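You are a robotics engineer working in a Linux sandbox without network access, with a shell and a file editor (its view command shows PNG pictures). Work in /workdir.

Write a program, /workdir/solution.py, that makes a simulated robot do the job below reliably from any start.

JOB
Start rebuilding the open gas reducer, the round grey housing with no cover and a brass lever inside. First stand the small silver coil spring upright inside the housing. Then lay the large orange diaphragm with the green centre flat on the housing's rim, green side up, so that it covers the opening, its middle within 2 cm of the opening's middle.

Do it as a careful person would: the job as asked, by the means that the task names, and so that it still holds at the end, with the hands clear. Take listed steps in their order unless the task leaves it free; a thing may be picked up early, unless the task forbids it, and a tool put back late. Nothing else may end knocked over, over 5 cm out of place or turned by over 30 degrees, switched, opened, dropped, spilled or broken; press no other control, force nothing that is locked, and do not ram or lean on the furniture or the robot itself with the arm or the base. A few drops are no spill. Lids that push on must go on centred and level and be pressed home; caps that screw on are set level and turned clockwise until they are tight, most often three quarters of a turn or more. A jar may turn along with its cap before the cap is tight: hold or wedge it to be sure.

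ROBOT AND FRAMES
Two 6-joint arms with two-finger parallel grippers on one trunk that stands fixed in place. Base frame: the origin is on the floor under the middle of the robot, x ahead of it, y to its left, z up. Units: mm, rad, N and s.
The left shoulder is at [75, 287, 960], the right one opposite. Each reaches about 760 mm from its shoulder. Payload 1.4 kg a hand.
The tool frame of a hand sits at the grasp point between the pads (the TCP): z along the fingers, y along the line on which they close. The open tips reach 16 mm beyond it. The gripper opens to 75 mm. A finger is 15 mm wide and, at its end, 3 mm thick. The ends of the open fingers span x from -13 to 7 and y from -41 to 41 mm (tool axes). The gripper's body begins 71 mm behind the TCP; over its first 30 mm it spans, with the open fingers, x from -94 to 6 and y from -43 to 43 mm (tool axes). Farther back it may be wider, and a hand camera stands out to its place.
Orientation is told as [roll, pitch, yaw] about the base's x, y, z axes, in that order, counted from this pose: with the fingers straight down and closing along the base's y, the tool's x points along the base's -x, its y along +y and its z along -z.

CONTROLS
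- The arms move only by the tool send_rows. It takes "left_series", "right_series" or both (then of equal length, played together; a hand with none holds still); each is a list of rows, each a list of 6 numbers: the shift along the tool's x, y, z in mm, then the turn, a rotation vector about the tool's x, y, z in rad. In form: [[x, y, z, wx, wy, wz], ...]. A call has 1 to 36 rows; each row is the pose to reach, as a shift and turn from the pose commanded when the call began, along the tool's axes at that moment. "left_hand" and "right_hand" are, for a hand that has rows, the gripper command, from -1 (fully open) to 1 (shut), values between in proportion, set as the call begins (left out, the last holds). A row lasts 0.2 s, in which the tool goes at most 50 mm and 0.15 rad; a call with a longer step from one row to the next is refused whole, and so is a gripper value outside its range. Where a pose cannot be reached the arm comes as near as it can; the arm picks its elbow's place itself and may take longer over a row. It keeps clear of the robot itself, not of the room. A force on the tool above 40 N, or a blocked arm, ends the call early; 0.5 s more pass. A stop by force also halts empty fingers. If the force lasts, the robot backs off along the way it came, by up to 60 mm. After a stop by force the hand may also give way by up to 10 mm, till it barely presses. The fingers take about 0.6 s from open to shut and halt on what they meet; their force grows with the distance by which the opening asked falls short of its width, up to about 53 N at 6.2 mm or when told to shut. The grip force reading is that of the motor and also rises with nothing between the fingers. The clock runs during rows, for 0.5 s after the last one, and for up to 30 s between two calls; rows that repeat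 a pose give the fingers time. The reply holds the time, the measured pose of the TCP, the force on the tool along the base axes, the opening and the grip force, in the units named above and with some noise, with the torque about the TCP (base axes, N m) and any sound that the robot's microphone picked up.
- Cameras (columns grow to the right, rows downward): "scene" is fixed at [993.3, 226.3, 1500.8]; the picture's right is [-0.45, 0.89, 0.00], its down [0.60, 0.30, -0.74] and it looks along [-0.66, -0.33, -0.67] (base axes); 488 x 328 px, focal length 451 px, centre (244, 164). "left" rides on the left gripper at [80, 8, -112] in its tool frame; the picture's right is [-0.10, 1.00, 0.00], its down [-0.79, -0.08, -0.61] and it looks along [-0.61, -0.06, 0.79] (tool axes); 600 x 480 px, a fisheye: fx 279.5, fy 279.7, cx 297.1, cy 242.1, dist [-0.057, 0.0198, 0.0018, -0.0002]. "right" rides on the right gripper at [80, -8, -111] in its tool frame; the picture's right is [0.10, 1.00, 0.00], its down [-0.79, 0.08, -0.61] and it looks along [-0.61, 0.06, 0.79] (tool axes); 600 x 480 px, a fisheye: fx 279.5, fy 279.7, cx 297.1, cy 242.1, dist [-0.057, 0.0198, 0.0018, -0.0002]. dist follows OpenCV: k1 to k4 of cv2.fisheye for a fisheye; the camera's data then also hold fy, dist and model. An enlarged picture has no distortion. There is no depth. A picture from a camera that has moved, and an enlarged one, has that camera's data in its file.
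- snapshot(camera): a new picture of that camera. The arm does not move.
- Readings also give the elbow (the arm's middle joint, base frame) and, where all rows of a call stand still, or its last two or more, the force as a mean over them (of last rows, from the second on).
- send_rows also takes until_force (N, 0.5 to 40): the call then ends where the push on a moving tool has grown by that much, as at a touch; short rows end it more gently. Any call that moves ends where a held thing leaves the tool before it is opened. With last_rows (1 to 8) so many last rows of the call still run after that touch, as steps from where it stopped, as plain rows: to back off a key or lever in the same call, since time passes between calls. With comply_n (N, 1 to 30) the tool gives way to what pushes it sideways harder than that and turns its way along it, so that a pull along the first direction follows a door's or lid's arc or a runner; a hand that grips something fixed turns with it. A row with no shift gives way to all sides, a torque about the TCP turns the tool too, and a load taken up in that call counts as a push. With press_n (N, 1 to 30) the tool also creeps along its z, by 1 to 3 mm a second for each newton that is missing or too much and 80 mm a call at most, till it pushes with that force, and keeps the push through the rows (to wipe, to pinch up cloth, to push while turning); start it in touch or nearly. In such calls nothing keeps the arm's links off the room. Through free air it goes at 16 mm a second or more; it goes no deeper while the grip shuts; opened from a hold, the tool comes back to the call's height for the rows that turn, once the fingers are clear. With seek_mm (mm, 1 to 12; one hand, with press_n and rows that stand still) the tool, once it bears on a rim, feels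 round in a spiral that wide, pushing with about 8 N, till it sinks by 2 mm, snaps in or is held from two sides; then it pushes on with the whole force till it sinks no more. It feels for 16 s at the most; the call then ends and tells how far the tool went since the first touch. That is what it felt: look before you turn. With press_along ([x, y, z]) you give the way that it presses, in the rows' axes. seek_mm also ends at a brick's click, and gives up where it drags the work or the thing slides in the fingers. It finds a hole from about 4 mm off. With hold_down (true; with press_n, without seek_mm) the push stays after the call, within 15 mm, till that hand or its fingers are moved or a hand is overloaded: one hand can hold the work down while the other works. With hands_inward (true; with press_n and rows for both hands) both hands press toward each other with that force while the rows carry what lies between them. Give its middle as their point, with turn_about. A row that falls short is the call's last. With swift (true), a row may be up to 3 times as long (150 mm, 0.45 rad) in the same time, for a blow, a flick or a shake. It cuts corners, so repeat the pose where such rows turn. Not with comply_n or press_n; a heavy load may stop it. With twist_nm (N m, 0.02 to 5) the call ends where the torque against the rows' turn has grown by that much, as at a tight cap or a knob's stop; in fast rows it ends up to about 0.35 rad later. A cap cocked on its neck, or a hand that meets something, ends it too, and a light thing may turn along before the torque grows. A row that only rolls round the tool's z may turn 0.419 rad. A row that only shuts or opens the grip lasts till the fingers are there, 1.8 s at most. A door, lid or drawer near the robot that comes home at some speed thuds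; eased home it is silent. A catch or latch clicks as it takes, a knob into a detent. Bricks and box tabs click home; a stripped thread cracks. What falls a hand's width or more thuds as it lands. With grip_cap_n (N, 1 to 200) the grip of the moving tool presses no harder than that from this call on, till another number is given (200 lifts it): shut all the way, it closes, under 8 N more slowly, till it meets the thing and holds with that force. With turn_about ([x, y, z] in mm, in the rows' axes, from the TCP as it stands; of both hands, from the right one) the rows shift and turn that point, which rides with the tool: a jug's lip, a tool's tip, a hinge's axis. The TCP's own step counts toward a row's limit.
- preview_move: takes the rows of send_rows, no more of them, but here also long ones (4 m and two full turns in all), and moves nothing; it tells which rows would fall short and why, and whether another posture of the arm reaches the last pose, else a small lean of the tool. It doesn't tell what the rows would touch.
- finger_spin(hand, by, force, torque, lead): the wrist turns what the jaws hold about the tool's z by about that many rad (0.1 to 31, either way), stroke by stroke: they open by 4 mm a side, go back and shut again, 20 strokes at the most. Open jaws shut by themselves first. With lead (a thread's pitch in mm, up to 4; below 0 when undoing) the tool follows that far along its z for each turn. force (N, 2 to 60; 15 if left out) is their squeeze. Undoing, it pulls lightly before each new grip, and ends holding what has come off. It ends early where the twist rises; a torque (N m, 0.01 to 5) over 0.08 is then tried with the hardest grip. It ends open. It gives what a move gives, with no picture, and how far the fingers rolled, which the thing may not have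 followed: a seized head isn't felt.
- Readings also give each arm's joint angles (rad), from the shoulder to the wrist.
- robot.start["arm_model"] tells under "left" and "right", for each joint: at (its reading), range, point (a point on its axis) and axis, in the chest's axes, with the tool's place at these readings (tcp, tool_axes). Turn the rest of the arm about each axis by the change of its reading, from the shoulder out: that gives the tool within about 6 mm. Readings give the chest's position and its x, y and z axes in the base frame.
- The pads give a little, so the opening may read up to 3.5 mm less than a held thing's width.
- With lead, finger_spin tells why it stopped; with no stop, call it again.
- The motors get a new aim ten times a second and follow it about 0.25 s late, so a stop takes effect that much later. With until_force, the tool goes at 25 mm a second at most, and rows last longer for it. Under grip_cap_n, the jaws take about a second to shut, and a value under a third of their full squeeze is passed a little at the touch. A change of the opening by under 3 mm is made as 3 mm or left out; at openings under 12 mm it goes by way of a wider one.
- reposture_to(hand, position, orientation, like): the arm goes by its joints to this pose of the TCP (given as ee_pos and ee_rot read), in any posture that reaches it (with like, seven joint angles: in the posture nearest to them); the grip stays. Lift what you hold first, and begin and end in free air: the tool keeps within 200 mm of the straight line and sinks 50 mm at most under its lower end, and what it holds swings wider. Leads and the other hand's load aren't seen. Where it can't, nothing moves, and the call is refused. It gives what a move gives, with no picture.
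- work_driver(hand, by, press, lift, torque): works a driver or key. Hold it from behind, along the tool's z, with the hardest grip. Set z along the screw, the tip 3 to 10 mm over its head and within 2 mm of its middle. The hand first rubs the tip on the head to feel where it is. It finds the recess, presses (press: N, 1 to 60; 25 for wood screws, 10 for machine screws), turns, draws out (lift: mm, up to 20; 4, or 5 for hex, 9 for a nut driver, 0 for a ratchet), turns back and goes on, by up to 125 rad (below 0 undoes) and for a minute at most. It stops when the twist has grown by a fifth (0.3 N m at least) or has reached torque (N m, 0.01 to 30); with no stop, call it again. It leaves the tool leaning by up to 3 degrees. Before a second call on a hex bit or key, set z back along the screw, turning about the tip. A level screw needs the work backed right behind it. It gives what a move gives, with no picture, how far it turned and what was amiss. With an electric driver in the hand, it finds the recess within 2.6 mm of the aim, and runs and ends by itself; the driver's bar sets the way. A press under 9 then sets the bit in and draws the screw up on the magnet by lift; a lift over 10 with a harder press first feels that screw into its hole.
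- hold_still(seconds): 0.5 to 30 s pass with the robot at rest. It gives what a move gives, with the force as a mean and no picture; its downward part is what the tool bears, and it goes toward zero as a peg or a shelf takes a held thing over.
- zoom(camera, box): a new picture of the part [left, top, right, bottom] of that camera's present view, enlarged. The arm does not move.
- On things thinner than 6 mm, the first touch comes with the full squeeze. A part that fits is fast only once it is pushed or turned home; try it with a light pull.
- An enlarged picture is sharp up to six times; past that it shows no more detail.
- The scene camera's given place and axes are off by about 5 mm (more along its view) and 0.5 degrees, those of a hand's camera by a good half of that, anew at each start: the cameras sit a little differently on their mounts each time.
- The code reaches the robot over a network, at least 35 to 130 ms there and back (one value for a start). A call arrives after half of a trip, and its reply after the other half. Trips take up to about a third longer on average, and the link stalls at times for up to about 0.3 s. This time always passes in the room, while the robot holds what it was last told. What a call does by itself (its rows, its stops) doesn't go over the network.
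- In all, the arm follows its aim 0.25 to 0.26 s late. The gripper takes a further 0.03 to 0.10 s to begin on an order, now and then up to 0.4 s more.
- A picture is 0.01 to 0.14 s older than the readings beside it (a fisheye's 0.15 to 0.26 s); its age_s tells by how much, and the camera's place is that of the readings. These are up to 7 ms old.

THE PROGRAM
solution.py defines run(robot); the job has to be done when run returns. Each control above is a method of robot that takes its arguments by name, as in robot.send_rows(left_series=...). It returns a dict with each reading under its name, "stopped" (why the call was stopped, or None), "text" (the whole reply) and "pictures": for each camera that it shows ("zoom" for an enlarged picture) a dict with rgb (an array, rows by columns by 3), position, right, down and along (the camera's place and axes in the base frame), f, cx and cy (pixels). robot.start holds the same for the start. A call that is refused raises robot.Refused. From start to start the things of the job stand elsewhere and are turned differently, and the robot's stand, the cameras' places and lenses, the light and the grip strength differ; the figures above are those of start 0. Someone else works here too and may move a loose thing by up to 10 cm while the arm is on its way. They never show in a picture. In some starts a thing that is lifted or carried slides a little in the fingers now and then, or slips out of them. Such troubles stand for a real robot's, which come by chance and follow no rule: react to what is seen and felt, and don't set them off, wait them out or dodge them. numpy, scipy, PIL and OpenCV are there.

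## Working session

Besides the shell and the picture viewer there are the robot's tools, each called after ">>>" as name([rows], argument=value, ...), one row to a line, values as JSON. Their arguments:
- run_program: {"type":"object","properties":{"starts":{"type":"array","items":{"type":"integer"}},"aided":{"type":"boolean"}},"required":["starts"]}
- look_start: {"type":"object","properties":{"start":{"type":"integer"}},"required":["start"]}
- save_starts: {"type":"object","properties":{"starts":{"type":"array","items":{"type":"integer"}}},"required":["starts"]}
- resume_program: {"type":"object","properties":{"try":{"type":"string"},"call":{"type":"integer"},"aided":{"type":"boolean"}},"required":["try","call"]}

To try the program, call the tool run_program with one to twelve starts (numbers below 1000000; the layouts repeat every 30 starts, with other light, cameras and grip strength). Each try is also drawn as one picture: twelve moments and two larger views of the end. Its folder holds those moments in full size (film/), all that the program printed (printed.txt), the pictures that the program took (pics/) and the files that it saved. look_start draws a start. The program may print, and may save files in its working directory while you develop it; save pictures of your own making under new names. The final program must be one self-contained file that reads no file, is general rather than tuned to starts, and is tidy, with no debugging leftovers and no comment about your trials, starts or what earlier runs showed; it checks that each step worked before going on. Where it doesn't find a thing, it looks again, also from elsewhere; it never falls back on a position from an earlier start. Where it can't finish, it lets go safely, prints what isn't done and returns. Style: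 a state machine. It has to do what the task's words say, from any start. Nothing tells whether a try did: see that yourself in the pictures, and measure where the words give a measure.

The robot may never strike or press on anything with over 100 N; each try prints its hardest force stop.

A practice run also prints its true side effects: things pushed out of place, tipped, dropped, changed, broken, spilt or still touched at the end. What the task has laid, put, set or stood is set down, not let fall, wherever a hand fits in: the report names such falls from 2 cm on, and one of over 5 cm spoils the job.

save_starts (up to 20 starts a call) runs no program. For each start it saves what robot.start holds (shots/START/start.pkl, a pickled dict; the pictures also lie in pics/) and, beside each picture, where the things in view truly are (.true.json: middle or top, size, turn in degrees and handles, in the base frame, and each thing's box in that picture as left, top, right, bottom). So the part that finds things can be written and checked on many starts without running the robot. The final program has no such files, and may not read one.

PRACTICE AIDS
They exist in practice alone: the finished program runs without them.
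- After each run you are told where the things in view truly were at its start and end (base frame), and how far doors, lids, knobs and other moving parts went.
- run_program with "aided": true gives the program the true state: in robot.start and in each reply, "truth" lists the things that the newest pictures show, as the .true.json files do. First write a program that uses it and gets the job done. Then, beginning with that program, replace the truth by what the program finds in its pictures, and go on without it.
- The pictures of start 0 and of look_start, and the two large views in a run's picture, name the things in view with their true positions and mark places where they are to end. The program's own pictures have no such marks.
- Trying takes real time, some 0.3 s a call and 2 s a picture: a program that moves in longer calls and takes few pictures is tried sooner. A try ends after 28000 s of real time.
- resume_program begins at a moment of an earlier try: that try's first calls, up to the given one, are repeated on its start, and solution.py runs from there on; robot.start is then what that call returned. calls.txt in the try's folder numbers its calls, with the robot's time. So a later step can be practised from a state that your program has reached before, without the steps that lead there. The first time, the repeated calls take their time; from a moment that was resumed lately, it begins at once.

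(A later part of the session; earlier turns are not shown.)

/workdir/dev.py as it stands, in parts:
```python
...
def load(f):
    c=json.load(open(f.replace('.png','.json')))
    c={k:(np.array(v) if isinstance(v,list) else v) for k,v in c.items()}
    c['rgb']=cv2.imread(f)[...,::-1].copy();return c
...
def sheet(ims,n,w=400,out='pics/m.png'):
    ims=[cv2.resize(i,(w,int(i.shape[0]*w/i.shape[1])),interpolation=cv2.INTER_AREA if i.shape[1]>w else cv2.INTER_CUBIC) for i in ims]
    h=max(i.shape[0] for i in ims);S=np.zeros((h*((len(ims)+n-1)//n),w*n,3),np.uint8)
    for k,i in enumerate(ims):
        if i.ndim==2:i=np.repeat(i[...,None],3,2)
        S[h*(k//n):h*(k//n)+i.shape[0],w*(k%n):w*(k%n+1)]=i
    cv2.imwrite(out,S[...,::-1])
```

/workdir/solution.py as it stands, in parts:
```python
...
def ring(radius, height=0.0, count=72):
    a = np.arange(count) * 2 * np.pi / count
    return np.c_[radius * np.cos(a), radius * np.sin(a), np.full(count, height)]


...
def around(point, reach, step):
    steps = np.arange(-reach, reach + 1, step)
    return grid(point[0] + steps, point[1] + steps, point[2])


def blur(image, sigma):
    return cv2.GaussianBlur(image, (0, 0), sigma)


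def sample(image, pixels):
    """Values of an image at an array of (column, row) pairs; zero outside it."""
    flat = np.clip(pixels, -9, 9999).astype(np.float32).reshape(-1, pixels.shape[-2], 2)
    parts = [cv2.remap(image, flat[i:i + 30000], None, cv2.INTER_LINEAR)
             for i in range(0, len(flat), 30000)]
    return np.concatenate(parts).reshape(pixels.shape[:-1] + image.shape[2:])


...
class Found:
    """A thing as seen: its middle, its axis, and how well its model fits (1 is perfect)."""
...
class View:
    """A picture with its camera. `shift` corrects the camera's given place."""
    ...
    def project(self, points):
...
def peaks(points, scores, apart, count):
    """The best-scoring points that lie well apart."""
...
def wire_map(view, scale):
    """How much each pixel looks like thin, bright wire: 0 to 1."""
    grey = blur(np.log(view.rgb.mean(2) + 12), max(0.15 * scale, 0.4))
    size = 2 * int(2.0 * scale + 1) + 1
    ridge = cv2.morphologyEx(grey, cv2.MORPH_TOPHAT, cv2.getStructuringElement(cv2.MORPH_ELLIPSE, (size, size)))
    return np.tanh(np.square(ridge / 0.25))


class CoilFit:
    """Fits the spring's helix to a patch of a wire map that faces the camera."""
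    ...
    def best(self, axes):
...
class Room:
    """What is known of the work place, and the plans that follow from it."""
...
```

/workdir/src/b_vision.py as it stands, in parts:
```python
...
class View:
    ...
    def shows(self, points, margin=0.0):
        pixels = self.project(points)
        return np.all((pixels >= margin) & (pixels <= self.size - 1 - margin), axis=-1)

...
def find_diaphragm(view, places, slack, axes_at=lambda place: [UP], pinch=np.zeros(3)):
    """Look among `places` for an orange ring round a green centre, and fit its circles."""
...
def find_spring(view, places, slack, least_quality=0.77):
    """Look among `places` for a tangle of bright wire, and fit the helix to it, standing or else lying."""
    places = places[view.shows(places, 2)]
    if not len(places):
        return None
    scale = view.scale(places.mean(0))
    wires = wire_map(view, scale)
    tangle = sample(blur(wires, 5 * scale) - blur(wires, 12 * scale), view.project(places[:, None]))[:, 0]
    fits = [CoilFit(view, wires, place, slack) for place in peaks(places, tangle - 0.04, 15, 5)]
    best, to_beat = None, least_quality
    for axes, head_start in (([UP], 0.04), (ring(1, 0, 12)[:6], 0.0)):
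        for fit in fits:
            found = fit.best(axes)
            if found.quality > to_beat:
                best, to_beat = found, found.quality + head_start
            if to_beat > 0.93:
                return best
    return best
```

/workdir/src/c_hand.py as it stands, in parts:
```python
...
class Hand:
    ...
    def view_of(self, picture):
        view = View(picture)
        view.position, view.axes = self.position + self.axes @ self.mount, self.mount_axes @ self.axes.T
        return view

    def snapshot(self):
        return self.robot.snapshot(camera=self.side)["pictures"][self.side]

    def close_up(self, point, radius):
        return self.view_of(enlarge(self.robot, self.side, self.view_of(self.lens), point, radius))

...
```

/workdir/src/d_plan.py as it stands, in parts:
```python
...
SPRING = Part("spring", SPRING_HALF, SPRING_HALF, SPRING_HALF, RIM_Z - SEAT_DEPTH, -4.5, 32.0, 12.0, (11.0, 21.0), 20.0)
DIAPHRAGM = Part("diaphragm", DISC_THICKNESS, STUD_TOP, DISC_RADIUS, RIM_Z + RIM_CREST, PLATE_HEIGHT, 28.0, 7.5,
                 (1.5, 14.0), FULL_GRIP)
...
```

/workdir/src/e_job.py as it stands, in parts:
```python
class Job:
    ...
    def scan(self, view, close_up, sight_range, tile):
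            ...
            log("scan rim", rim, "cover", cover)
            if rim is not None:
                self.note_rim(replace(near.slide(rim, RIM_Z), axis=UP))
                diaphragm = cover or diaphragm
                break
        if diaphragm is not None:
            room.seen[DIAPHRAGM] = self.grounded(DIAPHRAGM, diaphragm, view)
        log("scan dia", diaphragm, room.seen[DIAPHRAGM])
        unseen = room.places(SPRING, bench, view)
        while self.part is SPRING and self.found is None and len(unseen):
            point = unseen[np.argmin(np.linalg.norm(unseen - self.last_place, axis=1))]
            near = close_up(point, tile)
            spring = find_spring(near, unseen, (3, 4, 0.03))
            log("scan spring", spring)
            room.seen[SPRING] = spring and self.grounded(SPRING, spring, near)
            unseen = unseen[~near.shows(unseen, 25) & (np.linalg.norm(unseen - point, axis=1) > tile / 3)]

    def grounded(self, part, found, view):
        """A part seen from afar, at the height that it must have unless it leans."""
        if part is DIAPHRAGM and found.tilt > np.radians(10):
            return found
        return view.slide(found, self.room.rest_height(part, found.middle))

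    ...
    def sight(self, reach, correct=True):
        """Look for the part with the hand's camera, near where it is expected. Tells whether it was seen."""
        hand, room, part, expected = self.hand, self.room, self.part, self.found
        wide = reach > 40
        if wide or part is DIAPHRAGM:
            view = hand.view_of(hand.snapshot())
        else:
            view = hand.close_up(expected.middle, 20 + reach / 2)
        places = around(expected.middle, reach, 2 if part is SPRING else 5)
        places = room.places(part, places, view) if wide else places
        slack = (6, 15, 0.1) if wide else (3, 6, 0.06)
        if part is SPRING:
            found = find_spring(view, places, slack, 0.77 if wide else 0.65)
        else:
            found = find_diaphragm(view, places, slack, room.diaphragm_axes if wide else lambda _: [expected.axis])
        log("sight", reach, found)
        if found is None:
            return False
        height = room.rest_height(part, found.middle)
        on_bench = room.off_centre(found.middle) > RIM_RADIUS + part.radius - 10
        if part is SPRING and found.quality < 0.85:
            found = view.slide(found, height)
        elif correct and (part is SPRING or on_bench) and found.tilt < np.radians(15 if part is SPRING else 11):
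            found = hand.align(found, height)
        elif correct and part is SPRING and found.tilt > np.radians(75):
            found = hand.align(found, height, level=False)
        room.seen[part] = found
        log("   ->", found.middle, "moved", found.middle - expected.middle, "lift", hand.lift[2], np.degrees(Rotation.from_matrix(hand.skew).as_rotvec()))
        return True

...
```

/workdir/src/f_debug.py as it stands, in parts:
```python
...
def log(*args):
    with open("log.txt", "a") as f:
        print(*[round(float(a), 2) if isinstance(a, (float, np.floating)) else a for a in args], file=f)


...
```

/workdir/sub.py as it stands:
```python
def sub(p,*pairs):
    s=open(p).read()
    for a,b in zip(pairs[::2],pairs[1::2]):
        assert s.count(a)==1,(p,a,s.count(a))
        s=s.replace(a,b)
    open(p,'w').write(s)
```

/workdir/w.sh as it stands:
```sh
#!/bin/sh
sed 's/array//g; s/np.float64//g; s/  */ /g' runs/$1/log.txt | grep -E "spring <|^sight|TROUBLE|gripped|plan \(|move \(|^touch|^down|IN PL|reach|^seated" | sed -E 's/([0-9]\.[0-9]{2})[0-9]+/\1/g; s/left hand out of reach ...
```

```bash
cd /workdir && ./w.sh 024_start6 | head -50; echo; ./w.sh 024_start0 | head -60
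```

```text
scan spring <[448.51 16.24 808.88] ax[ 0.06 -0.02 1. ] q0.88>
plan ('left', (0.17), ([10., 0.]), None)
sight 150 <[446.93 6.42 813.62] ax[-0.05 -0.03 1. ] q0.92>
move ('left', (0.17), ([10., 0.]), None)
sight 20 <[444.4 5.75 810.44] ax[0.01 0. 1. ] q0.98>
sight 20 <[444.39 5.91 808.35] ax[ 0. -0. 1.] q0.98>
down [-1.37 0.98 -2.06]
sight 10 <[444.18 4.64 807.57] ax[-0. 0.03 1. ] q0.90>
gripped [-2.99 0. 11.63] [-0.17 0.03 -0.99]
TROUBLE PRACTICE DROP
scan spring <[487.47 183.54 832.06] ax[-0.02 -0.01 1. ] q0.90>
plan ('left', (0.55), ([ 10., -15.]), None)
sight 150 None
scan spring <[490.23 182.35 833.61] ax[-0.03 0. 1. ] q0.86>
plan ('left', (0.63), ([ 10., -15.]), None)
sight 150 None
scan spring <[489.62 182.25 834.11] ax[-0.03 0. 1. ] q0.89>
plan ('left', (0.61), ([ 10., -15.]), None)
sight 150 None
scan spring <[489.13 181.89 834.67] ax[-0.03 -0.01 1. ] q0.90>
plan ('left', (0.62), ([ 10., -15.]), None)
sight 150 None
scan spring <[489.5 182.56 834.53] ax[-0.03 -0. 1. ] q0.91>
plan ('left', (0.61), ([ 10., -15.]), None)
sight 150 None
scan spring <[489.44 181.97 834.16] ax[-0.03 0. 1. ] q0.85>
plan ('left', (0.60), ([ 10., -15.]), None)
sight 150 None
scan spring <[489.75 182.52 833.58] ax[-0.02 -0.01 1. ] q0.90>
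plan ('left', (0.61), ([ 10., -15.]), None)
sight 150 None
scan spring <[484.79 191.78 834.65] ax[ 0.03 -0.05 1. ] q0.77>
plan ('left', (0.69), ([10., 0.]), None)
sight 150 None
scan spring <[488.81 182.73 833.76] ax[-0.02 -0. 1. ] q0.86>
plan ('left', (0.60), ([ 10., -15.]), None)
sight 150 None
scan spring <[489.28 182.14 834.61] ax[-0.03 -0. 1. ] q0.90>
plan ('left', (0.61), ([ 10., -15.]), None)
sight 150 None
scan spring <[490.14 182.42 833.66] ax[-0.03 -0. 1. ] q0.88>
plan ('left', (0.62), ([ 10., -15.]), None)
sight 150 None
scan spring <[489.09 182.56 834.82] ax[-0.03 -0.01 1. ] q0.89>
plan ('left', (0.61), ([ 10., -15.]), None)
sight 150 None
scan spring <[488.92 182.37 835.06] ax[-0.03 -0. 1. ] q0.91>
plan ('left', (0.60), ([ 10., -15.]), None)
sight 150 None
scan spring <[489.54 182.41 834.24] ax[-0.03 -0.01 1. ] q0.90>

scan spring <[483.24 -40.62 810.55] ax[ 0.01 -0.01 1. ] q0.95>
plan ('left', (0.38), ([22., 0.]), None)
sight 150 <[476.72 -53.08 813.54] ax[ 0.01 -0.01 1. ] q0.90>
move ('left', (0.38), ([22., 0.]), None)
sight 20 <[477.07 -55.03 807.49] ax[-0.01 -0. 1. ] q0.97>
sight 20 <[476.29 -55.22 808.1 ] ax[ 0. -0. 1.] q0.96>
down [-1.01 0.14 -0.09]
sight 10 <[476.02 -55.06 809.03] ax[0.01 0.01 1. ] q0.88>
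gripped [ 0.29 0. 12.54] [-0.39 0. -0.92]
TROUBLE PRACTICE DROP
scan spring <[538.89 136.35 838.22] ax[0.98 0.21 0.03] q0.86>
plan ('left', (2.82), ([31. , 30.73]), ([476.02, -10.5 , 808.5 ]))
sight 150 None
scan spring <[485.09 179.64 836.38] ax[ 0.89 -0.46 0. ] q0.79>
plan ('left', (3.35), ([ 13. , -11.59]), ([461.02, -10.5 , 808.5 ]))
sight 150 None
scan spring <[485.49 179.56 836.96] ax[-0.89 0.45 0.02] q0.79>
plan ('left', (3.34), ([ 13. , -11.29]), ([461.02, -10.5 , 808.5 ]))
sight 150 None
scan spring <[486. 179.64 837.65] ax[-0.89 0.46 0.03] q0.80>
plan ('left', (3.34), ([ 13. , -11.46]), ([461.02, -10.5 , 808.5 ]))
sight 150 None
scan spring <[485.86 179.62 837.45] ax[-0.89 0.45 0.02] q0.80>
plan ('left', (3.34), ([ 13. , -11.1]), ([461.02, -10.5 , 808.5 ]))
sight 150 None
scan spring <[485.82 179.6 837.35] ax[-0.89 0.45 0.02] q0.80>
plan ('left', (3.34), ([ 13. , -10.98]), ([461.02, -10.5 , 808.5 ]))
sight 150 None
scan spring <[486.2 179.61 837.87] ax[-0.89 0.45 0.02] q0.80>
plan ('left', (3.33), ([ 13. , -11.31]), ([461.02, -10.5 , 808.5 ]))
sight 150 None
scan spring <[486.28 179.66 837.98] ax[-0.89 0.46 0.03] q0.79>
plan ('left', (3.34), ([ 13. , -11.36]), ([461.02, -10.5 , 808.5 ]))
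sight 150 None
scan spring <[486.06 179.59 837.69] ax[-0.89 0.45 0.02] q0.80>
plan ('left', (3.34), ([ 13. , -10.9]), ([461.02, -10.5 , 808.5 ]))
sight 150 None
scan spring <[485.46 179.48 836.9 ] ax[-0.89 0.46 0.02] q0.81>
plan ('left', (3.33), ([ 13. , -11.35]), ([461.02, -10.5 , 808.5 ]))
sight 150 None
scan spring <[485.85 179.61 837.43] ax[-0.89 0.45 0.02] q0.79>
plan ('left', (3.34), ([ 13. , -11.11]), ([461.02, -10.5 , 808.5 ]))
sight 150 None
scan spring <[486.14 179.65 837.82] ax[-0.89 0.46 0.02] q0.80>
plan ('left', (3.34), ([ 13. , -11.54]), ([461.02, -10.5 , 808.5 ]))
sight 150 None
scan spring <[485.72 179.61 837.31] ax[-0.89 0.46 0.03] q0.81>
plan ('left', (3.34), ([ 13. , -11.33]), ([461.02, -10.5 , 808.5 ]))
sight 150 None
scan spring <[486.11 179.63 837.8 ] ax[-0.89 0.45 0.02] q0.81>
plan ('left', (3.34), ([ 13. , -11.21]), ([461.02, -10.5 , 808.5 ]))
sight 150 None
scan spring <[485.92 179.62 837.5 ] ax[-0.89 0.45 0.02] q0.79>
plan ('left', (3.34), ([ 13. , -11.16]), ([461.02, -10.5 , 808.5 ]))
sight 150 None
scan spring <[486.05 179.57 837.65] ax[-0.89 0.46 0.01] q0.79>
plan ('left', (3.33), ([ 13. , -11.58]), ([461.02, -10.5 , 808.5 ]))
sight 150 None
scan spring <[485.44 179.51 836.91] ax[-0.89 0.46 0.02] q0.80>
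plan ('left', (3.33), ([ 13. , -11.56]), ([461.02, -10.5 , 808.5 ]))
```

View /workdir/runs/024_start6/film.png

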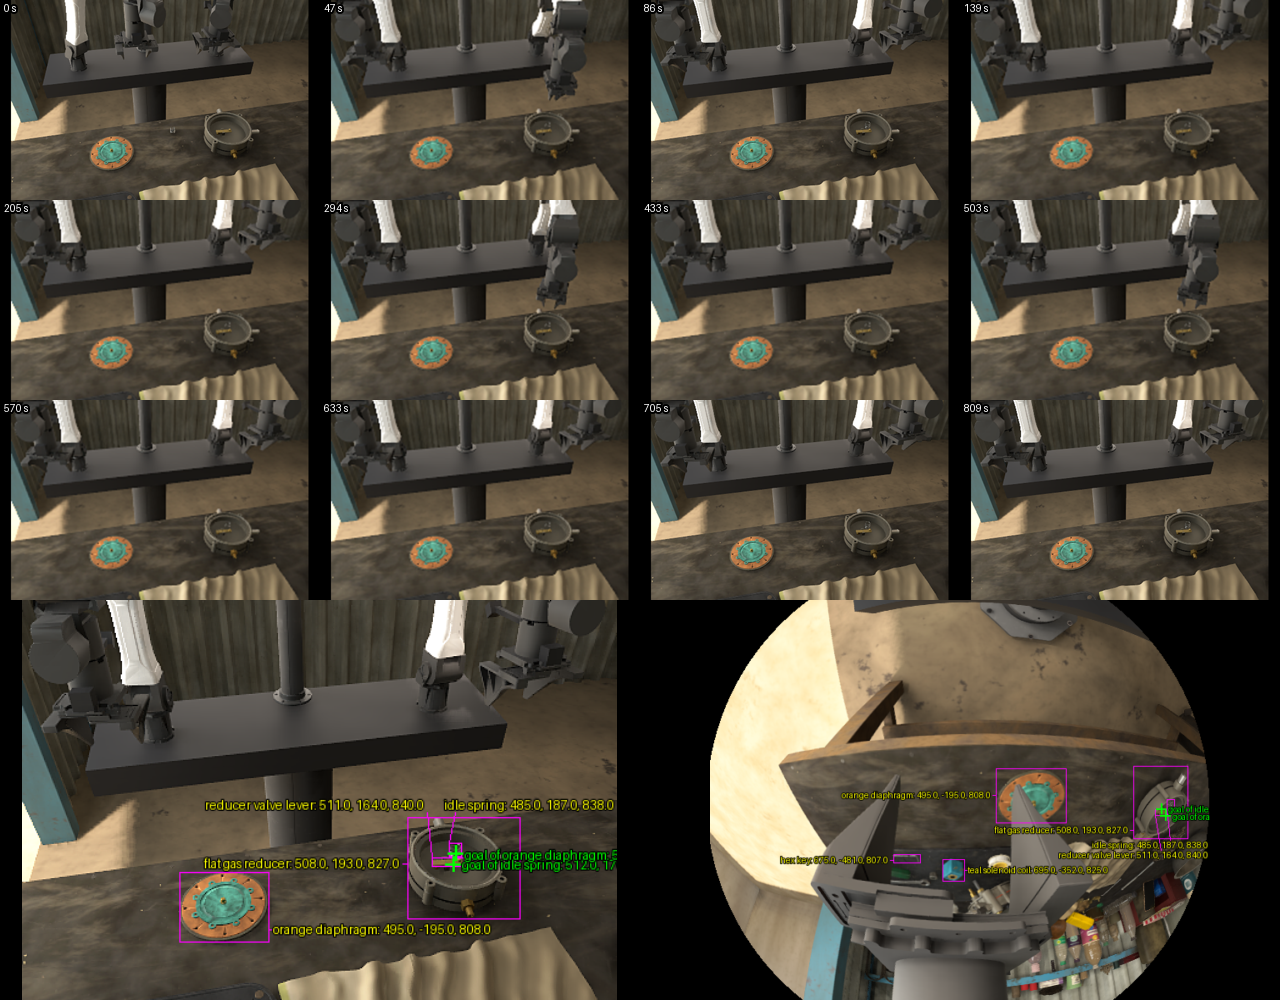

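```bash
cd /workdir && grep -n -A14 "PRACTICE DROP" runs/024_start6/log.txt | cut -c1-200| head -10; grep -v "lag\|^   \." runs/024_start6/log.txt | sed -n 28,50p | cut -c1-200; ls runs/024_start6/pics | sed -n 1,60p | tr '\n' ' '; cat look.py; cat dev.py | head -40
```

```text
61:TROUBLE PRACTICE DROP
62-STATE recover spring left
63-   .30 t43.6 l 6 [478.9, 185.1, 912.5] w 16.0 f [2.1, -0.3, -0.3] 
64-      lag [-2.4 -1.3 -5.7]
65-   .31 t45.8 l 8 [478.1, 186.1, 955.0] w 16.0 f [-1.8, 0.3, -1.9] 
66-      lag [-0.8  1.  -5.5]
67-STATE survey spring left
68-   .32 t46.7 l 1 [478.4, 186.8, 956.4] w 16.0 f [2.6, -1.5, 1.2] 
69-      lag [0.3 0.7 1.4]
70-   .33 t48.9 l 8 [301.4, 331.0, 1017.1] w 74.9 f [2.0, -0.1, 0.8] 
scan rim <[509.44 182.26 848.27] ax[-0.01 -0.01  1.  ] q0.60> cover None
scan dia <[ 482.86 -190.25  786.98] ax[-0.02 -0.01  1.  ] q0.49> <[ 496.58 -189.25  803.  ] ax[-0.02 -0.01  1.  ] q0.49>
scan spring None
scan spring None
scan spring None
scan spring None
scan spring None
scan spring None
scan spring None
scan spring None
scan spring None
scan spring None
scan spring None
scan spring None
scan spring None
scan spring None
scan spring None
scan spring None
scan spring None
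scan spring None
scan spring None
scan spring None
scan spring None
000_left.json 000_left.png 000_right.json 000_right.png 000_scene.json 000_scene.png 003_zoom.json 003_zoom.png 007_zoom.json 007_zoom.png 008_scene.json 008_scene.png 009_zoom.json 009_zoom.png 010_zoom.json 010_zoom.png 013_left.json 013_left.png 014_left.json 014_left.png 017_zoom.json 017_zoom.png 020_zoom.json 020_zoom.png 025_zoom.json 025_zoom.png 029_zoom.json 029_zoom.png 041_scene.json 041_scene.png 042_zoom.json 042_zoom.png 043_zoom.json 043_zoom.png 044_zoom.json 044_zoom.png 045_zoom.json 045_zoom.png 046_zoom.json 046_zoom.png 048_zoom.json 048_zoom.png 049_zoom.json 049_zoom.png 050_zoom.json 050_zoom.png 051_zoom.json 051_zoom.png 052_zoom.json 052_zoom.png 053_zoom.json 053_zoom.png 054_zoom.json 054_zoom.png 055_zoom.json 055_zoom.png 056_zoom.json 056_zoom.png 057_zoom.json 057_zoom.png import sys,re,os,glob
from dev import *
run=sys.argv[1]; n=int(sys.argv[2]); w=int(sys.argv[3]); ims=[]
for k in sys.argv[4:]:
    f=glob.glob(f'runs/{run}/pics/{int(k):03d}_*.png')[0]
    im=cv2.imread(f)[...,::-1].copy()
    im=np.clip((im/255.)**0.8*255,0,255).astype(np.uint8)
    cv2.putText(im,os.path.basename(f)[:-4],(10,30),0,1,(255,255,0),2);ims.append(im)
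sheet(ims,n,w)
import numpy as np, json, cv2, glob, pickle
from scipy.spatial.transform import Rotation as Rot
from scipy import ndimage as ndi, optimize as opt
np.set_printoptions(precision=2,suppress=True,linewidth=160)
def load(f):
    c=json.load(open(f.replace('.png','.json')))
    c={k:(np.array(v) if isinstance(v,list) else v) for k,v in c.items()}
    c['rgb']=cv2.imread(f)[...,::-1].copy();return c
def proj(c,P):
    d=np.asarray(P)-c['position']
    x,y,z=d@c['right'],d@c['down'],d@c['along']
    if 'dist' in c:
        r=np.hypot(x,y)+1e-9;t=np.arctan2(r,z);k=c['dist'];td=t*(1+k[0]*t**2+k[1]*t**4+k[2]*t**6+k[3]*t**8)
        return np.stack([c['cx']+c['f']*td*x/r,c['cy']+c['fy']*td*y/r],-1)
    return np.stack([c['cx']+c['f']*x/z,c['cy']+c['f']*y/z],-1)
def dataset(pat='runs/007_*'):
    out=[]
    for f in sorted(glob.glob(pat+'/data.pkl')):
        for d in pickle.load(open(f,'rb')):
            d['run']=f.split('/')[1];out.append(d)
    return out
def sheet(ims,n,w=400,out='pics/m.png'):
    ims=[cv2.resize(i,(w,int(i.shape[0]*w/i.shape[1])),interpolation=cv2.INTER_AREA if i.shape[1]>w else cv2.INTER_CUBIC) for i in ims]
    h=max(i.shape[0] for i in ims);S=np.zeros((h*((len(ims)+n-1)//n),w*n,3),np.uint8)
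    for k,i in enumerate(ims):
        if i.ndim==2:i=np.repeat(i[...,None],3,2)
        S[h*(k//n):h*(k//n)+i.shape[0],w*(k%n):w*(k%n+1)]=i
    cv2.imwrite(out,S[...,::-1])
```

```bash
cd /workdir && ls runs/024_start6/pics | grep left.png | head -8; ls runs/024_start0/pics | grep left.png | head -12; grep -v "lag\|^   \." runs/024_start6/log.txt | sed -n 50,68p | cut -c1-200; python3 - <<'EOF'
import glob,cv2,numpy as np
from dev import *
a=sorted(glob.glob('runs/024_start6/pics/*left.png')); b=sorted(glob.glob('runs/024_start0/pics/*left.png'))
sheet([cv2.imread(f)[...,::-1] for f in (a[4],b[4],b[6])],2,640)
EOF
```

```text
000_left.png
013_left.png
014_left.png
085_left.png
089_left.png
090_left.png
1018_left.png
1022_left.png
000_left.png
013_left.png
014_left.png
088_left.png
093_left.png
094_left.png
103_left.png
104_left.png
113_left.png
114_left.png
121_left.png
122_left.png
scan spring None
scan spring None
scan spring None
scan spring None
scan spring None
scan spring None
scan spring None
scan spring None
scan spring None
scan spring None
scan spring None
scan spring None
scan spring None
scan spring None
scan spring None
scan spring None
STATE scout spring left
scan rim <[513.97 172.6  848.45] ax[ 0. -0.  1.] q0.49> cover None
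scan dia None <[ 496.58 -189.25  803.  ] ax[-0.02 -0.01  1.  ] q0.49>
```

View /workdir/pics/m.png

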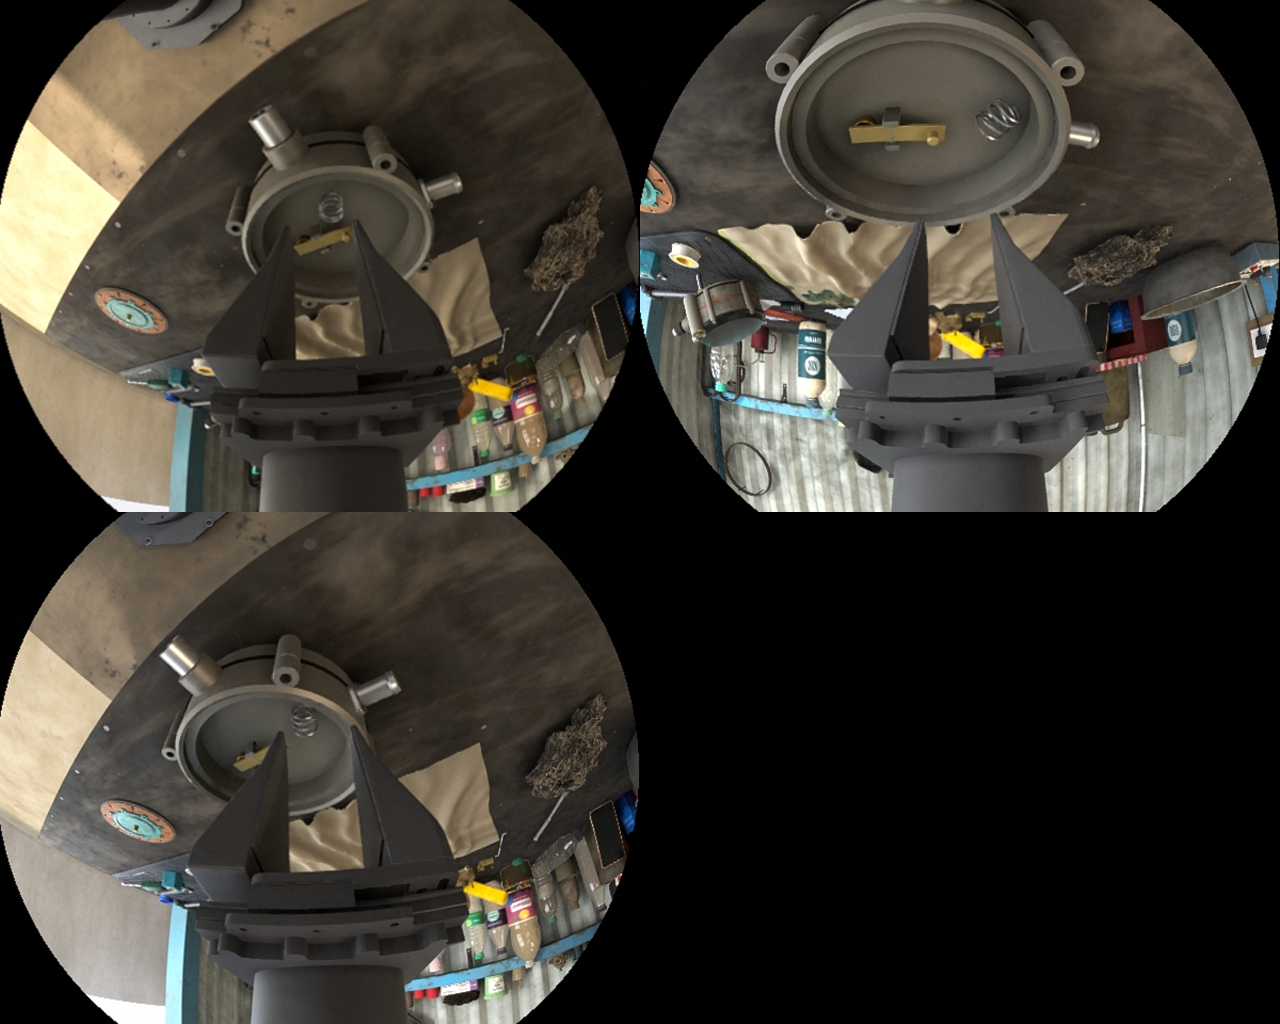

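```bash
cd /workdir && cat > t11.py <<'EOF'
import glob,sys
from dev import *
import solution as S
for f,true,rim in (('runs/024_start6/pics/090_left.png',(485,187,838),(512,176)),('runs/024_start0/pics/094_left.png',(483,168,839),(494,130)),('runs/024_start0/pics/104_left.png',(483,168,839),(494,130))):
    v=S.View(load(f)); room=S.Room(); room.rim=S.Found(np.r_[rim,S.RIM_Z],S.UP)
    places=room.places(S.SPRING,S.around(np.array(true,float),150,2),v)
    scale=v.scale(places.mean(0)); wires=S.wire_map(v,scale)
    tangle=S.sample(S.blur(wires,5*scale)-S.blur(wires,12*scale),v.project(places[:,None]))[:,0]
    print(f,scale,v.project(np.array(true,float)))
    for p in S.peaks(places,tangle-0.02,15,12):
        t=tangle[np.argmin(np.linalg.norm(places-p,axis=1))]
        fit=S.CoilFit(v,wires,p,(6,15,.1))
        print('  ',p,v.project(p),round(float(t),3),fit.best([S.UP]),fit.best(S.ring(1,0,12)[:6]))
EOF
python3 t11.py
```

```text
runs/024_start6/pics/090_left.png 1.2480565467789633 [304.25 184.53]
   [469.  119.  838.3] [224.53 214.94] 0.228 <[468.02 116.48 835.53] ax[ 0.02 -0.01  1.  ] q0.42> <[468.2  117.11 833.12] ax[0.82 0.56 0.12] q0.53>
   [481.   95.  808.5] [219.98 212.31] 0.223 <[472.55 110.74 824.27] ax[ 0.01 -0.13  0.99] q0.47> <[471.   112.64 826.83] ax[ 0.55 -0.83  0.03] q0.51>
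   [621.   73.  808.5] [288.73 282.29] 0.216 <[653.77  50.51 783.08] ax[ 0.16 -0.04  0.99] q0.45> <[677.06  33.84 766.11] ax[-0.95  0.05  0.31] q0.60>
   [635.  217.  808.5] [396.   240.68] 0.186 <[663.91 212.44 787.52] ax[ 0.02 -0.01  1.  ] q0.39> <[672.23 210.48 783.76] ax[0.17 0.98 0.13] q0.42>
   [501.  187.  838.3] [315.89 197.68] 0.186 <[499.37 183.7  833.61] ax[-0.22 -0.02  0.97] q0.68> <[498.8  183.86 834.88] ax[-0.8   0.5   0.34] q0.68>
   [551.  253.  808.5] [400.04 177.97] 0.177 <[570.39 257.1  788.91] ax[ 0.09 -0.06  0.99] q0.47> <[577.63 252.32 778.59] ax[ 0.63 -0.77  0.11] q0.47>
   [489.  239.  838.3] [367.44 154.23] 0.171 <[510.71 240.14 810.02] ax[0.09 0.15 0.98] q0.54> <[544.89 238.79 760.29] ax[-0.67 -0.73  0.15] q0.57>
   [483.  111.  838.3] [229.71 228.41] 0.16 <[493.61  95.53 821.19] ax[ 0.05 -0.01  1.  ] q0.17> <[489.78 100.83 826.58] ax[-0.99 -0.02  0.15] q0.29>
   [419.  179.  808.5] [240.97 112.61] 0.157 <[422.8  179.55 803.69] ax[-0.17 -0.12  0.98] q0.50> <[429.16 174.07 784.95] ax[-0.99  0.1   0.13] q0.50>
   [607.   79.  808.5] [285.86 275.97] 0.15 <[629.66  66.51 798.68] ax[0.06 0.22 0.97] q0.51> <[639.16  59.63 794.83] ax[-0.51 -0.86  0.05] q0.53>
   [631.   85.  808.5] [300.79 282.15] 0.15 <[635.24  79.55 806.04] ax[-0.04 -0.1   0.99] q0.34> <[650.68  69.93 795.46] ax[0.93 0.32 0.16] q0.38>
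   [599.  237.  808.5] [401.71 215.19] 0.139 <[617.28 234.92 790.79] ax[0.09 0.3  0.95] q0.33> <[612.09 235.54 796.63] ax[ 0.49 -0.87  0.02] q0.37>
runs/024_start0/pics/094_left.png 1.4762031518686298 [338.29 113.68]
   [481.  170.  838.3] [342.43 110.64] 0.284 <[494.07 173.32 824.45] ax[ 0.01 -0.28  0.96] q0.61> <[481.85 166.36 839.19] ax[ 0.86 -0.5   0.04] q0.69>
   [485.   42.  808.5] [133.98  92.95] 0.188 <[510.08  22.88 778.25] ax[-0.27 -0.17  0.95] q0.39> <[506.56  25.68 782.03] ax[0.97 0.23 0.1 ] q0.45>
   [511.  242.  808.5] [414.71 127.54] 0.181 <[511.71 244.69 808.99] ax[ 0.07 -0.11  0.99] q0.53> <[531.92 263.64 786.17] ax[-0.92  0.4   0.08] q0.55>
   [429.   94.  808.5] [202.86   2.37] 0.168 <[452.83  77.27 741.41] ax[0.33 0.03 0.94] q0.40> <[450.89  73.9  741.34] ax[-0.45 -0.89  0.09] q0.44>
   [499.   34.  808.5] [129.5  109.81] 0.16 <[511.91  25.56 791.14] ax[-0.22 -0.11  0.97] q0.27> <[508.14  27.68 795.1 ] ax[0.95 0.3  0.09] q0.35>
   [427.  158.  808.5] [331.82   2.42] 0.145 <[444.94 174.47 760.07] ax[ 0.38 -0.07  0.92] q0.36> <[442.41 173.51 767.56] ax[0.94 0.34 0.02] q0.42>
   [513.   28.  808.5] [128.15 124.69] 0.144 <[526.34  19.27 794.69] ax[-0.22 -0.24  0.95] q0.30> <[519.59  24.29 799.52] ax[-0.89 -0.45  0.01] q0.35>
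   [629.   70.  808.5] [204.2  202.31] 0.135 <[645.85  66.8  798.89] ax[-0.19 -0.03  0.98] q0.45> <[679.57  59.08 777.78] ax[ 0.57 -0.79  0.21] q0.50>
   [625.   44.  808.5] [179.54 201.14] 0.13 <[632.57  43.87 803.32] ax[0.06 0.02 1.  ] q0.48> <[654.91  37.35 789.62] ax[-0.99  0.12  0.09] q0.50>
   [529.   24.  808.5] [130.15 139.56] 0.118 <[533.87  21.63 803.74] ax[ 0.   -0.23  0.97] q0.29> <[543.69  13.77 790.67] ax[-0.81 -0.57  0.12] q0.32>
   [443.   58.  808.5] [141.86  34.24] 0.096 <[456.49  43.85 772.11] ax[ 0.17 -0.04  0.98] q0.30> <[454.57  43.81 776.1 ] ax[ 0.98 -0.18  0.07] q0.40>
   [625.  210.  808.5] [340.2  200.13] 0.09 <[637.95 217.83 799.77] ax[-0.19  0.1   0.98] q0.49> <[628.86 213.67 804.57] ax[-0.86 -0.51  0.09] q0.56>
runs/024_start0/pics/104_left.png 1.2785159749449078 [284.51 197.1 ]
   [461.   26.  808.5] [160.9  225.23] 0.286 <[460.69  21.51 802.73] ax[0.18 0.15 0.97] q0.63> <[459.95  23.1  803.29] ax[ 0.57 -0.82  0.  ] q0.64>
   [397.  112.  808.5] [164.84 138.1 ] 0.199 <[399.54 107.1  801.46] ax[-0.1   0.2   0.97] q0.48> <[401.87  95.69 784.54] ax[-0.92  0.37  0.13] q0.49>
   [453.   40.  808.5] [162.59 215.39] 0.199 <[454.54  34.97 811.36] ax[ 0.17 -0.01  0.99] q0.52> <[452.05  41.33 816.77] ax[-0.44  0.89  0.13] q0.53>
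   [505.  202.  808.5] [333.5  172.36] 0.195 <[526.21 199.64 783.54] ax[-0.04  0.12  0.99] q0.42> <[527.56 198.01 782.85] ax[0.42 0.9  0.08] q0.43>
   [485.  166.  838.3] [283.78 199.24] 0.195 <[509.72 149.79 804.14] ax[0.04 0.04 1.  ] q0.66> <[508.25 150.76 805.57] ax[-0.85  0.52  0.06] q0.64>
   [445.   58.  808.5] [166.92 202.84] 0.191 <[460.6   17.22 771.43] ax[ 0.08 -0.    1.  ] q0.41> <[459.4   20.02 774.82] ax[-0.4   0.9   0.14] q0.42>
   [433.   92.  838.3] [170.01 201.01] 0.185 <[444.35  61.48 812.49] ax[0.09 0.03 1.  ] q0.32> <[440.33  78.49 828.68] ax[-0.91  0.41  0.04] q0.32>
   [621.  132.  808.5] [324.49 265.06] 0.178 <[609.64 137.2  816.25] ax[0.01 0.03 1.  ] q0.35> <[622.55 132.65 812.26] ax[-0.44  0.9   0.01] q0.45>
   [625.   66.  808.5] [280.69 282.94] 0.163 <[623.88  66.7  807.18] ax[-0.16 -0.04  0.99] q0.37> <[654.29  44.37 784.88] ax[0.89 0.38 0.26] q0.42>
   [627.  118.  808.5] [316.62 271.05] 0.152 <[633.23 113.48 801.77] ax[-0.06 -0.16  0.99] q0.26> <[657.33 104.44 784.11] ax[0.57 0.82 0.07] q0.27>
   [517.  196.  838.3] [338.57 208.75] 0.147 <[532.98 186.64 824.1 ] ax[-0.03  0.09  1.  ] q0.53> <[535.89 185.77 821.45] ax[-0.98  0.2   0.07] q0.53>
   [507.  230.  808.5] [364.59 160.1 ] 0.146 <[513.96 225.65 798.55] ax[ 0.09 -0.28  0.95] q0.45> <[518.88 225.82 791.56] ax[-0.84  0.51  0.18] q0.47>
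```

```bash
cd /workdir && cat > tmp.py <<'EOF'
from sub import sub
sub("src/b_vision.py",
'''            if to_beat > 0.93:
                return best
    return best
''',
'''            if to_beat > 0.93:
                return best
    return best


def search_spring(close_up, places, start, tile, slack):
    """Enlarge one patch of `places` after another, from `start` outward. Gives the spring and the view of it."""
    while len(places):
        point = places[np.argmin(np.linalg.norm(places - start, axis=1))]
        view = close_up(point, tile)
        found = find_spring(view, places, slack)
        log("search spring", point, found)
        if found is not None:
            return found, view
        places = places[~view.shows(places, 25) & (np.linalg.norm(places - point, axis=1) > tile / 3)]
    return None, None
''')
sub("src/e_job.py",
'''        unseen = room.places(SPRING, bench, view)
        while self.part is SPRING and self.found is None and len(unseen):
            point = unseen[np.argmin(np.linalg.norm(unseen - self.last_place, axis=1))]
            near = close_up(point, tile)
            spring = find_spring(near, unseen, (3, 4, 0.03))
            log("scan spring", spring)
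            room.seen[SPRING] = spring and self.grounded(SPRING, spring, near)
            unseen = unseen[~near.shows(unseen, 25) & (np.linalg.norm(unseen - point, axis=1) > tile / 3)]
''',
'''        if self.part is SPRING and self.found is None:
            spring, near = search_spring(close_up, room.places(SPRING, bench, view), self.last_place, tile, (3, 4, 0.03))
            room.seen[SPRING] = spring and self.grounded(SPRING, spring, near)
''',
'''        wide = reach > 40
        if wide or part is DIAPHRAGM:
            view = hand.view_of(hand.snapshot())
        else:
            view = hand.close_up(expected.middle, 20 + reach / 2)
        places = around(expected.middle, reach, 2 if part is SPRING else 5)
        places = room.places(part, places, view) if wide else places
        slack = (6, 15, 0.1) if wide else (3, 6, 0.06)
        if part is SPRING:
            found = find_spring(view, places, slack, 0.77 if wide else 0.65)
        else:
            found = find_diaphragm(view, places, slack, room.diaphragm_axes if wide else lambda _: [expected.axis])
''',
'''        wide = reach > 40
        places = around(expected.middle, reach, 2 if part is SPRING else 5)
        places = room.places(part, places, hand.view_of(hand.lens)) if wide else places
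        slack = (6, 15, 0.1) if wide else (3, 6, 0.06)
        if part is DIAPHRAGM:
            view = hand.view_of(hand.snapshot())
            found = find_diaphragm(view, places, slack, room.diaphragm_axes if wide else lambda _: [expected.axis])
        elif wide:
            found, view = search_spring(hand.close_up, places, expected.middle, 55, slack)
        else:
            view = hand.close_up(expected.middle, 20 + reach / 2)
            found = find_spring(view, places, slack, 0.65)
''')
EOF
python3 tmp.py; sh build.sh; sed -i 's/spring <|^sight/spring .*<|^sight/' w.sh; ./w.sh 024_start15 | head -40; ./w.sh 024_start4 | head -30; grep -B6 -A3 "fell short" runs/024_start4/log.txt | cut -c1-260
```

```text
scan spring <[ 408.43 -112.77 808.56] ax[ 0.03 -0. 1. ] q0.91>
plan ('left', (0.33), ([19., 0.]), None)
sight 150 <[ 397.23 -123.44 816.56] ax[0.04 0.02 1. ] q0.82>
move ('left', (0.38), ([22., 0.]), None)
sight 20 None
plan ('left', (0.38), ([22., 0.]), None)
sight 150 <[393.71 -54.36 808.97] ax[-0.02 0.09 1. ] q0.84>
plan ('left', (0.17), ([10., 0.]), None)
sight 150 <[398.41 -49.81 813.48] ax[0.01 0.04 1. ] q0.84>
move ('left', (0.17), ([10., 0.]), None)
sight 20 <[395.06 -47.25 810.71] ax[0.01 0.05 1. ] q0.94>
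sight 20 <[398.15 -42.96 808.39] ax[-0. 0.01 1. ] q0.94>
down [ 0.05 -0.17 0.71]
sight 10 <[397.45 -43.91 806.27] ax[-0.01 0.01 1. ] q0.91>
gripped [-5.27 0. 13.62] [ 0.27 -0.03 -0.96]
TROUBLE stopped in row 1 (left hand): the force on the tool passed its limit at 40 N (the readings are from after the stop); the commanded pose is now the measured one
scan spring <[424.7 -36.07 810.92] ax[-0.88 0.48 0.02] q0.87>
plan ('left', (0.29), ([46. , 14.09]), ([418.39, -31.38, 808.5 ]))
sight 150 <[409.01 -51.35 811.79] ax[-0.88 0.48 0.07] q0.77>
move ('left', (0.24), ([46. , 16.58]), ([418.39, -31.38, 808.5 ]))
sight 20 <[410.39 -46.7 811.77] ax[-0.88 0.48 0.01] q0.92>
sight 20 <[411.54 -43.6 808.34] ax[-0.88 0.48 0.02] q0.91>
down [-0.22 0.63 0.78]
sight 10 None
gripped [ 1.68 0. 12.01] [ 0.68 -0. -0.73]
touch [ 0.34 -0.75 -0.74]
sight 20 <[416.75 -33.12 806.27] ax[-0.03 -0.01 1. ] q0.99>
plan ('left', (0.17), ([10., 0.]), None)
sight 150 <[415.15 -43.28 809.03] ax[0.08 0.04 1. ] q0.85>
move ('left', (0.17), ([10., 0.]), None)
sight 20 <[413.35 -43.15 809.07] ax[0.07 0.06 1. ] q0.97>
sight 20 <[418.03 -37.83 808.98] ax[ 0. -0. 1.] q0.94>
down [ 0.17 -0.08 0.29]
sight 10 <[417.73 -37.72 807.66] ax[0. 0.01 1. ] q0.91>
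gripped [ 0.19 0. 13.34] [-0.18 0. -0.98]
touch [ 0.59 -0.48 -5.61]
sight 20 <[513.75 115.98 834.38] ax[-0.01 -0. 1. ] q0.91>
IN PLACE? spring [ 22.58 -14.88 -14.3 ] 0.0
plan ('right', (0.67), ([10., 0.]), ([418.39, -46.38, 803. ]))
sight 150 <[ 481.2 -244.97 803.22] ax[-0.03 -0. 1. ] q0.50>
scan spring <[438.82 -93.11 812.03] ax[ 0. -0.02 1. ] q0.89>
plan ('left', (0.43), ([22., 15.]), None)
sight 150 <[ 431.86 -101.87 812.95] ax[-0. -0.01 1. ] q0.90>
move ('left', (0.38), ([22., 0.]), None)
sight 20 <[ 430.62 -103.98 809.01] ax[ 0.01 -0.01 1. ] q0.95>
sight 20 <[ 430.42 -104.26 807.78] ax[ 0. -0. 1.] q0.93>
down [-0.04 -0.21 -0.34]
sight 10 <[ 430.23 -104.29 808.98] ax[0.01 0.01 1. ] q0.89>
gripped [ 0.97 0. 12.04] [-0.39 0.01 -0.92]
 .26 t32.1 l 5 [429.0, -100.7, 930.5] w 16.2 f [0.3, 0.0, 1.3] : row 4 (row 4: the arm can't take that pose from this posture; short by 10.0 mm and 0.0 rad)
TROUBLE the arm fell short
 .27 t33.0 l 5 [427.2, -98.5, 929.2] w 16.2 f [-2.1, 1.7, 1.2] : row 2 (row 2: the arm can't take that pose from this posture; short by 4.0 mm and 0.0 rad)
TROUBLE the arm fell short
scan spring <[439.08 -91.55 813.2 ] ax[-0. -0.02 1. ] q0.90>
plan ('left', (0.54), ([28., 15.]), None)
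sight 150 <[ 431.84 -102.69 809.88] ax[ 0. -0. 1.] q0.91>
move ('left', (0.48), ([28., 0.]), None)
sight 20 <[ 432.16 -102.28 807.99] ax[0. 0. 1.] q0.94>
sight 20 <[ 432.05 -102.33 807.59] ax[-0.01 0.01 1. ] q0.94>
down [-0.18 0.89 -0.22]
sight 10 <[ 430.98 -102.15 808.66] ax[0.01 0.01 1. ] q0.86>
gripped [ 0.91 0. 12.79] [-0.45 0.01 -0.89]
touch [ 3.26 -1.11 -1.74]
sight 20 <[561.95 81.61 839.65] ax[ 0. -0. 1.] q0.91>
IN PLACE? spring [ 28.26 12.61 -14.3 ] 0.0
plan ('right', (0.92), ([37., 0.]), None)
sight 150 <[ 532.7 -104.79 800.26] ax[-0.01 -0.01 1. ] q0.51>
move ('right', (0.66), ([34., 0.]), None)
sight 20 <[ 533.23 -108.15 804.09] ax[0. 0. 1.] q0.51>
sight 20 <[ 533.33 -108.55 802.92] ax[ 0. -0. 1.] q0.47>
   .23 t28.6 l 6 [427.5, -101.1, 822.7] w 16.2 f [-1.1, 2.8, 0.7] 
      lag [ 1.25 -0.07  5.34]
   .24 t30.6 l 7 [427.0, -100.1, 836.9] w 16.2 f [-1.7, 2.6, -0.8] 
      lag [-0.5  1.  -3.8]
STATE carry spring left
   .26 t32.1 l 5 [429.0, -100.7, 930.5] w 16.2 f [0.3, 0.0, 1.3]  left hand out of reach, approached as far as the arm can: row 4 (row 4: the arm can't take that pose from this posture; short by 10.0 mm and 0.0 rad)
TROUBLE the arm fell short
STATE recover spring left
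   .27 t33.0 l 5 [427.2, -98.5, 929.2] w 16.2 f [-2.1, 1.7, 1.2]  left hand out of reach, approached as far as the arm can: row 2 (row 2: the arm can't take that pose from this posture; short by 4.0 mm and 0.0 rad)
TROUBLE the arm fell short
STATE recover spring left
   .28 t34.2 l 3 [425.0, -96.2, 906.1] w 16.2 f [2.9, -3.0, 0.4] 
      lag [ -2.2   2.3 -13.1]
```

```bash
cd /workdir && grep -B16 -A14 "TROUBLE stopped" runs/024_start15/log.txt | grep -v lag | cut -c1-200; python3 - <<'EOF'
import re,glob,numpy as np
L=[]
for f in glob.glob('runs/024_*/log.txt'):
    for l in open(f):
        if l.startswith('      lag'): L.append([float(x) for x in re.findall(r'-?\d+\.?\d*',l)])
L=np.array(L);print(len(L));print(np.percentile(L,[0,1,10,50,90,99,100],axis=0).round(1))
EOF
grep -ho "lift -\?[0-9.]*" runs/01[56]_*/log.txt runs/024*/log.txt | awk '{print $2}' | sort -n | awk '{a[NR]=$1} END{print a[1],a[int(NR*.05)],a[int(NR/2)],a[int(NR*.95)],a[NR]}'
```

```text
   .42 t63.7 l 3 [406.5, -40.2, 841.1] w 16.2 f [-0.9, 3.2, 1.1] 
   .43 t64.9 l 3 [406.6, -40.4, 831.2] w 16.1 f [-2.2, 3.8, 2.5] 
   .44 t65.9 l 2 [407.3, -41.7, 825.0] w 15.9 f [-1.7, 3.0, 2.6] 
   .45 t67.0 l 2 [407.8, -41.1, 825.1] w 15.9 f [0.0, 0.0, 3.5] 
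   .46 t68.0 l 2 [408.1, -41.3, 824.7] w 15.9 f [-0.7, 1.7, 4.8] 
   .47 t69.0 l 2 [408.9, -41.5, 824.0] w 15.9 f [-1.5, 2.0, 6.3] 
   .48 t70.0 l 2 [409.4, -42.3, 824.2] w 15.9 f [-2.2, 2.1, 7.6] 
   .49 t71.0 l 6 [411.3, -40.3, 823.7] w 32.9 f [0.3, -0.4, 1.8] stopped in row 1 (left hand): the force on the tool passed its limit at 40 N (the readings are from after the stop); the commanded pose
TROUBLE stopped in row 1 (left hand): the force on the tool passed its limit at 40 N (the readings are from after the stop); the commanded pose is now the measured one
STATE recover spring left
   .50 t72.8 l 6 [411.7, -39.8, 823.8] w 44.9 f [-0.7, 0.9, 2.2]  stops so far: 1, the hardest at 40 N
   .51 t75.2 l 9 [409.5, -37.2, 861.5] w 44.9 f [-0.7, 0.8, -3.2]  stops so far: 1, the hardest at 40 N
STATE survey spring left
   .52 t76.5 l 3 [406.6, -35.7, 899.7] w 44.9 f [1.4, -0.7, -3.6]  stops so far: 1, the hardest at 40 N
   .53 t79.5 l 12 [303.0, 330.6, 1008.5] w 74.8 f [-2.3, 0.0, -2.8]  stops so far: 1, the hardest at 40 N
scan rim <[495.83 134.64 852.59] ax[-0. -0.  1.] q0.61> cover None
scan dia <[ 476.39 -251.74  795.02] ax[-0.02 -0.01  1.  ] q0.52> <[ 481.08 -246.39  803.  ] ax[-0.02 -0.01  1.  ] q0.52>
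scan spring <[424.7  -36.07 810.92] ax[-0.88  0.48  0.02] q0.87>
STATE plan spring left
834
[[ -6.2  -7.4 -18.4]
 [ -3.9  -3.9 -13.1]
 [ -2.3  -2.3  -6. ]
 [  0.3  -0.1   2.4]
 [  2.6   2.    8.6]
 [  5.1   3.6  15.2]
 [  7.2   8.1  33.6]]
-26.48 -11.51 -3.34 1.55 4.18
```

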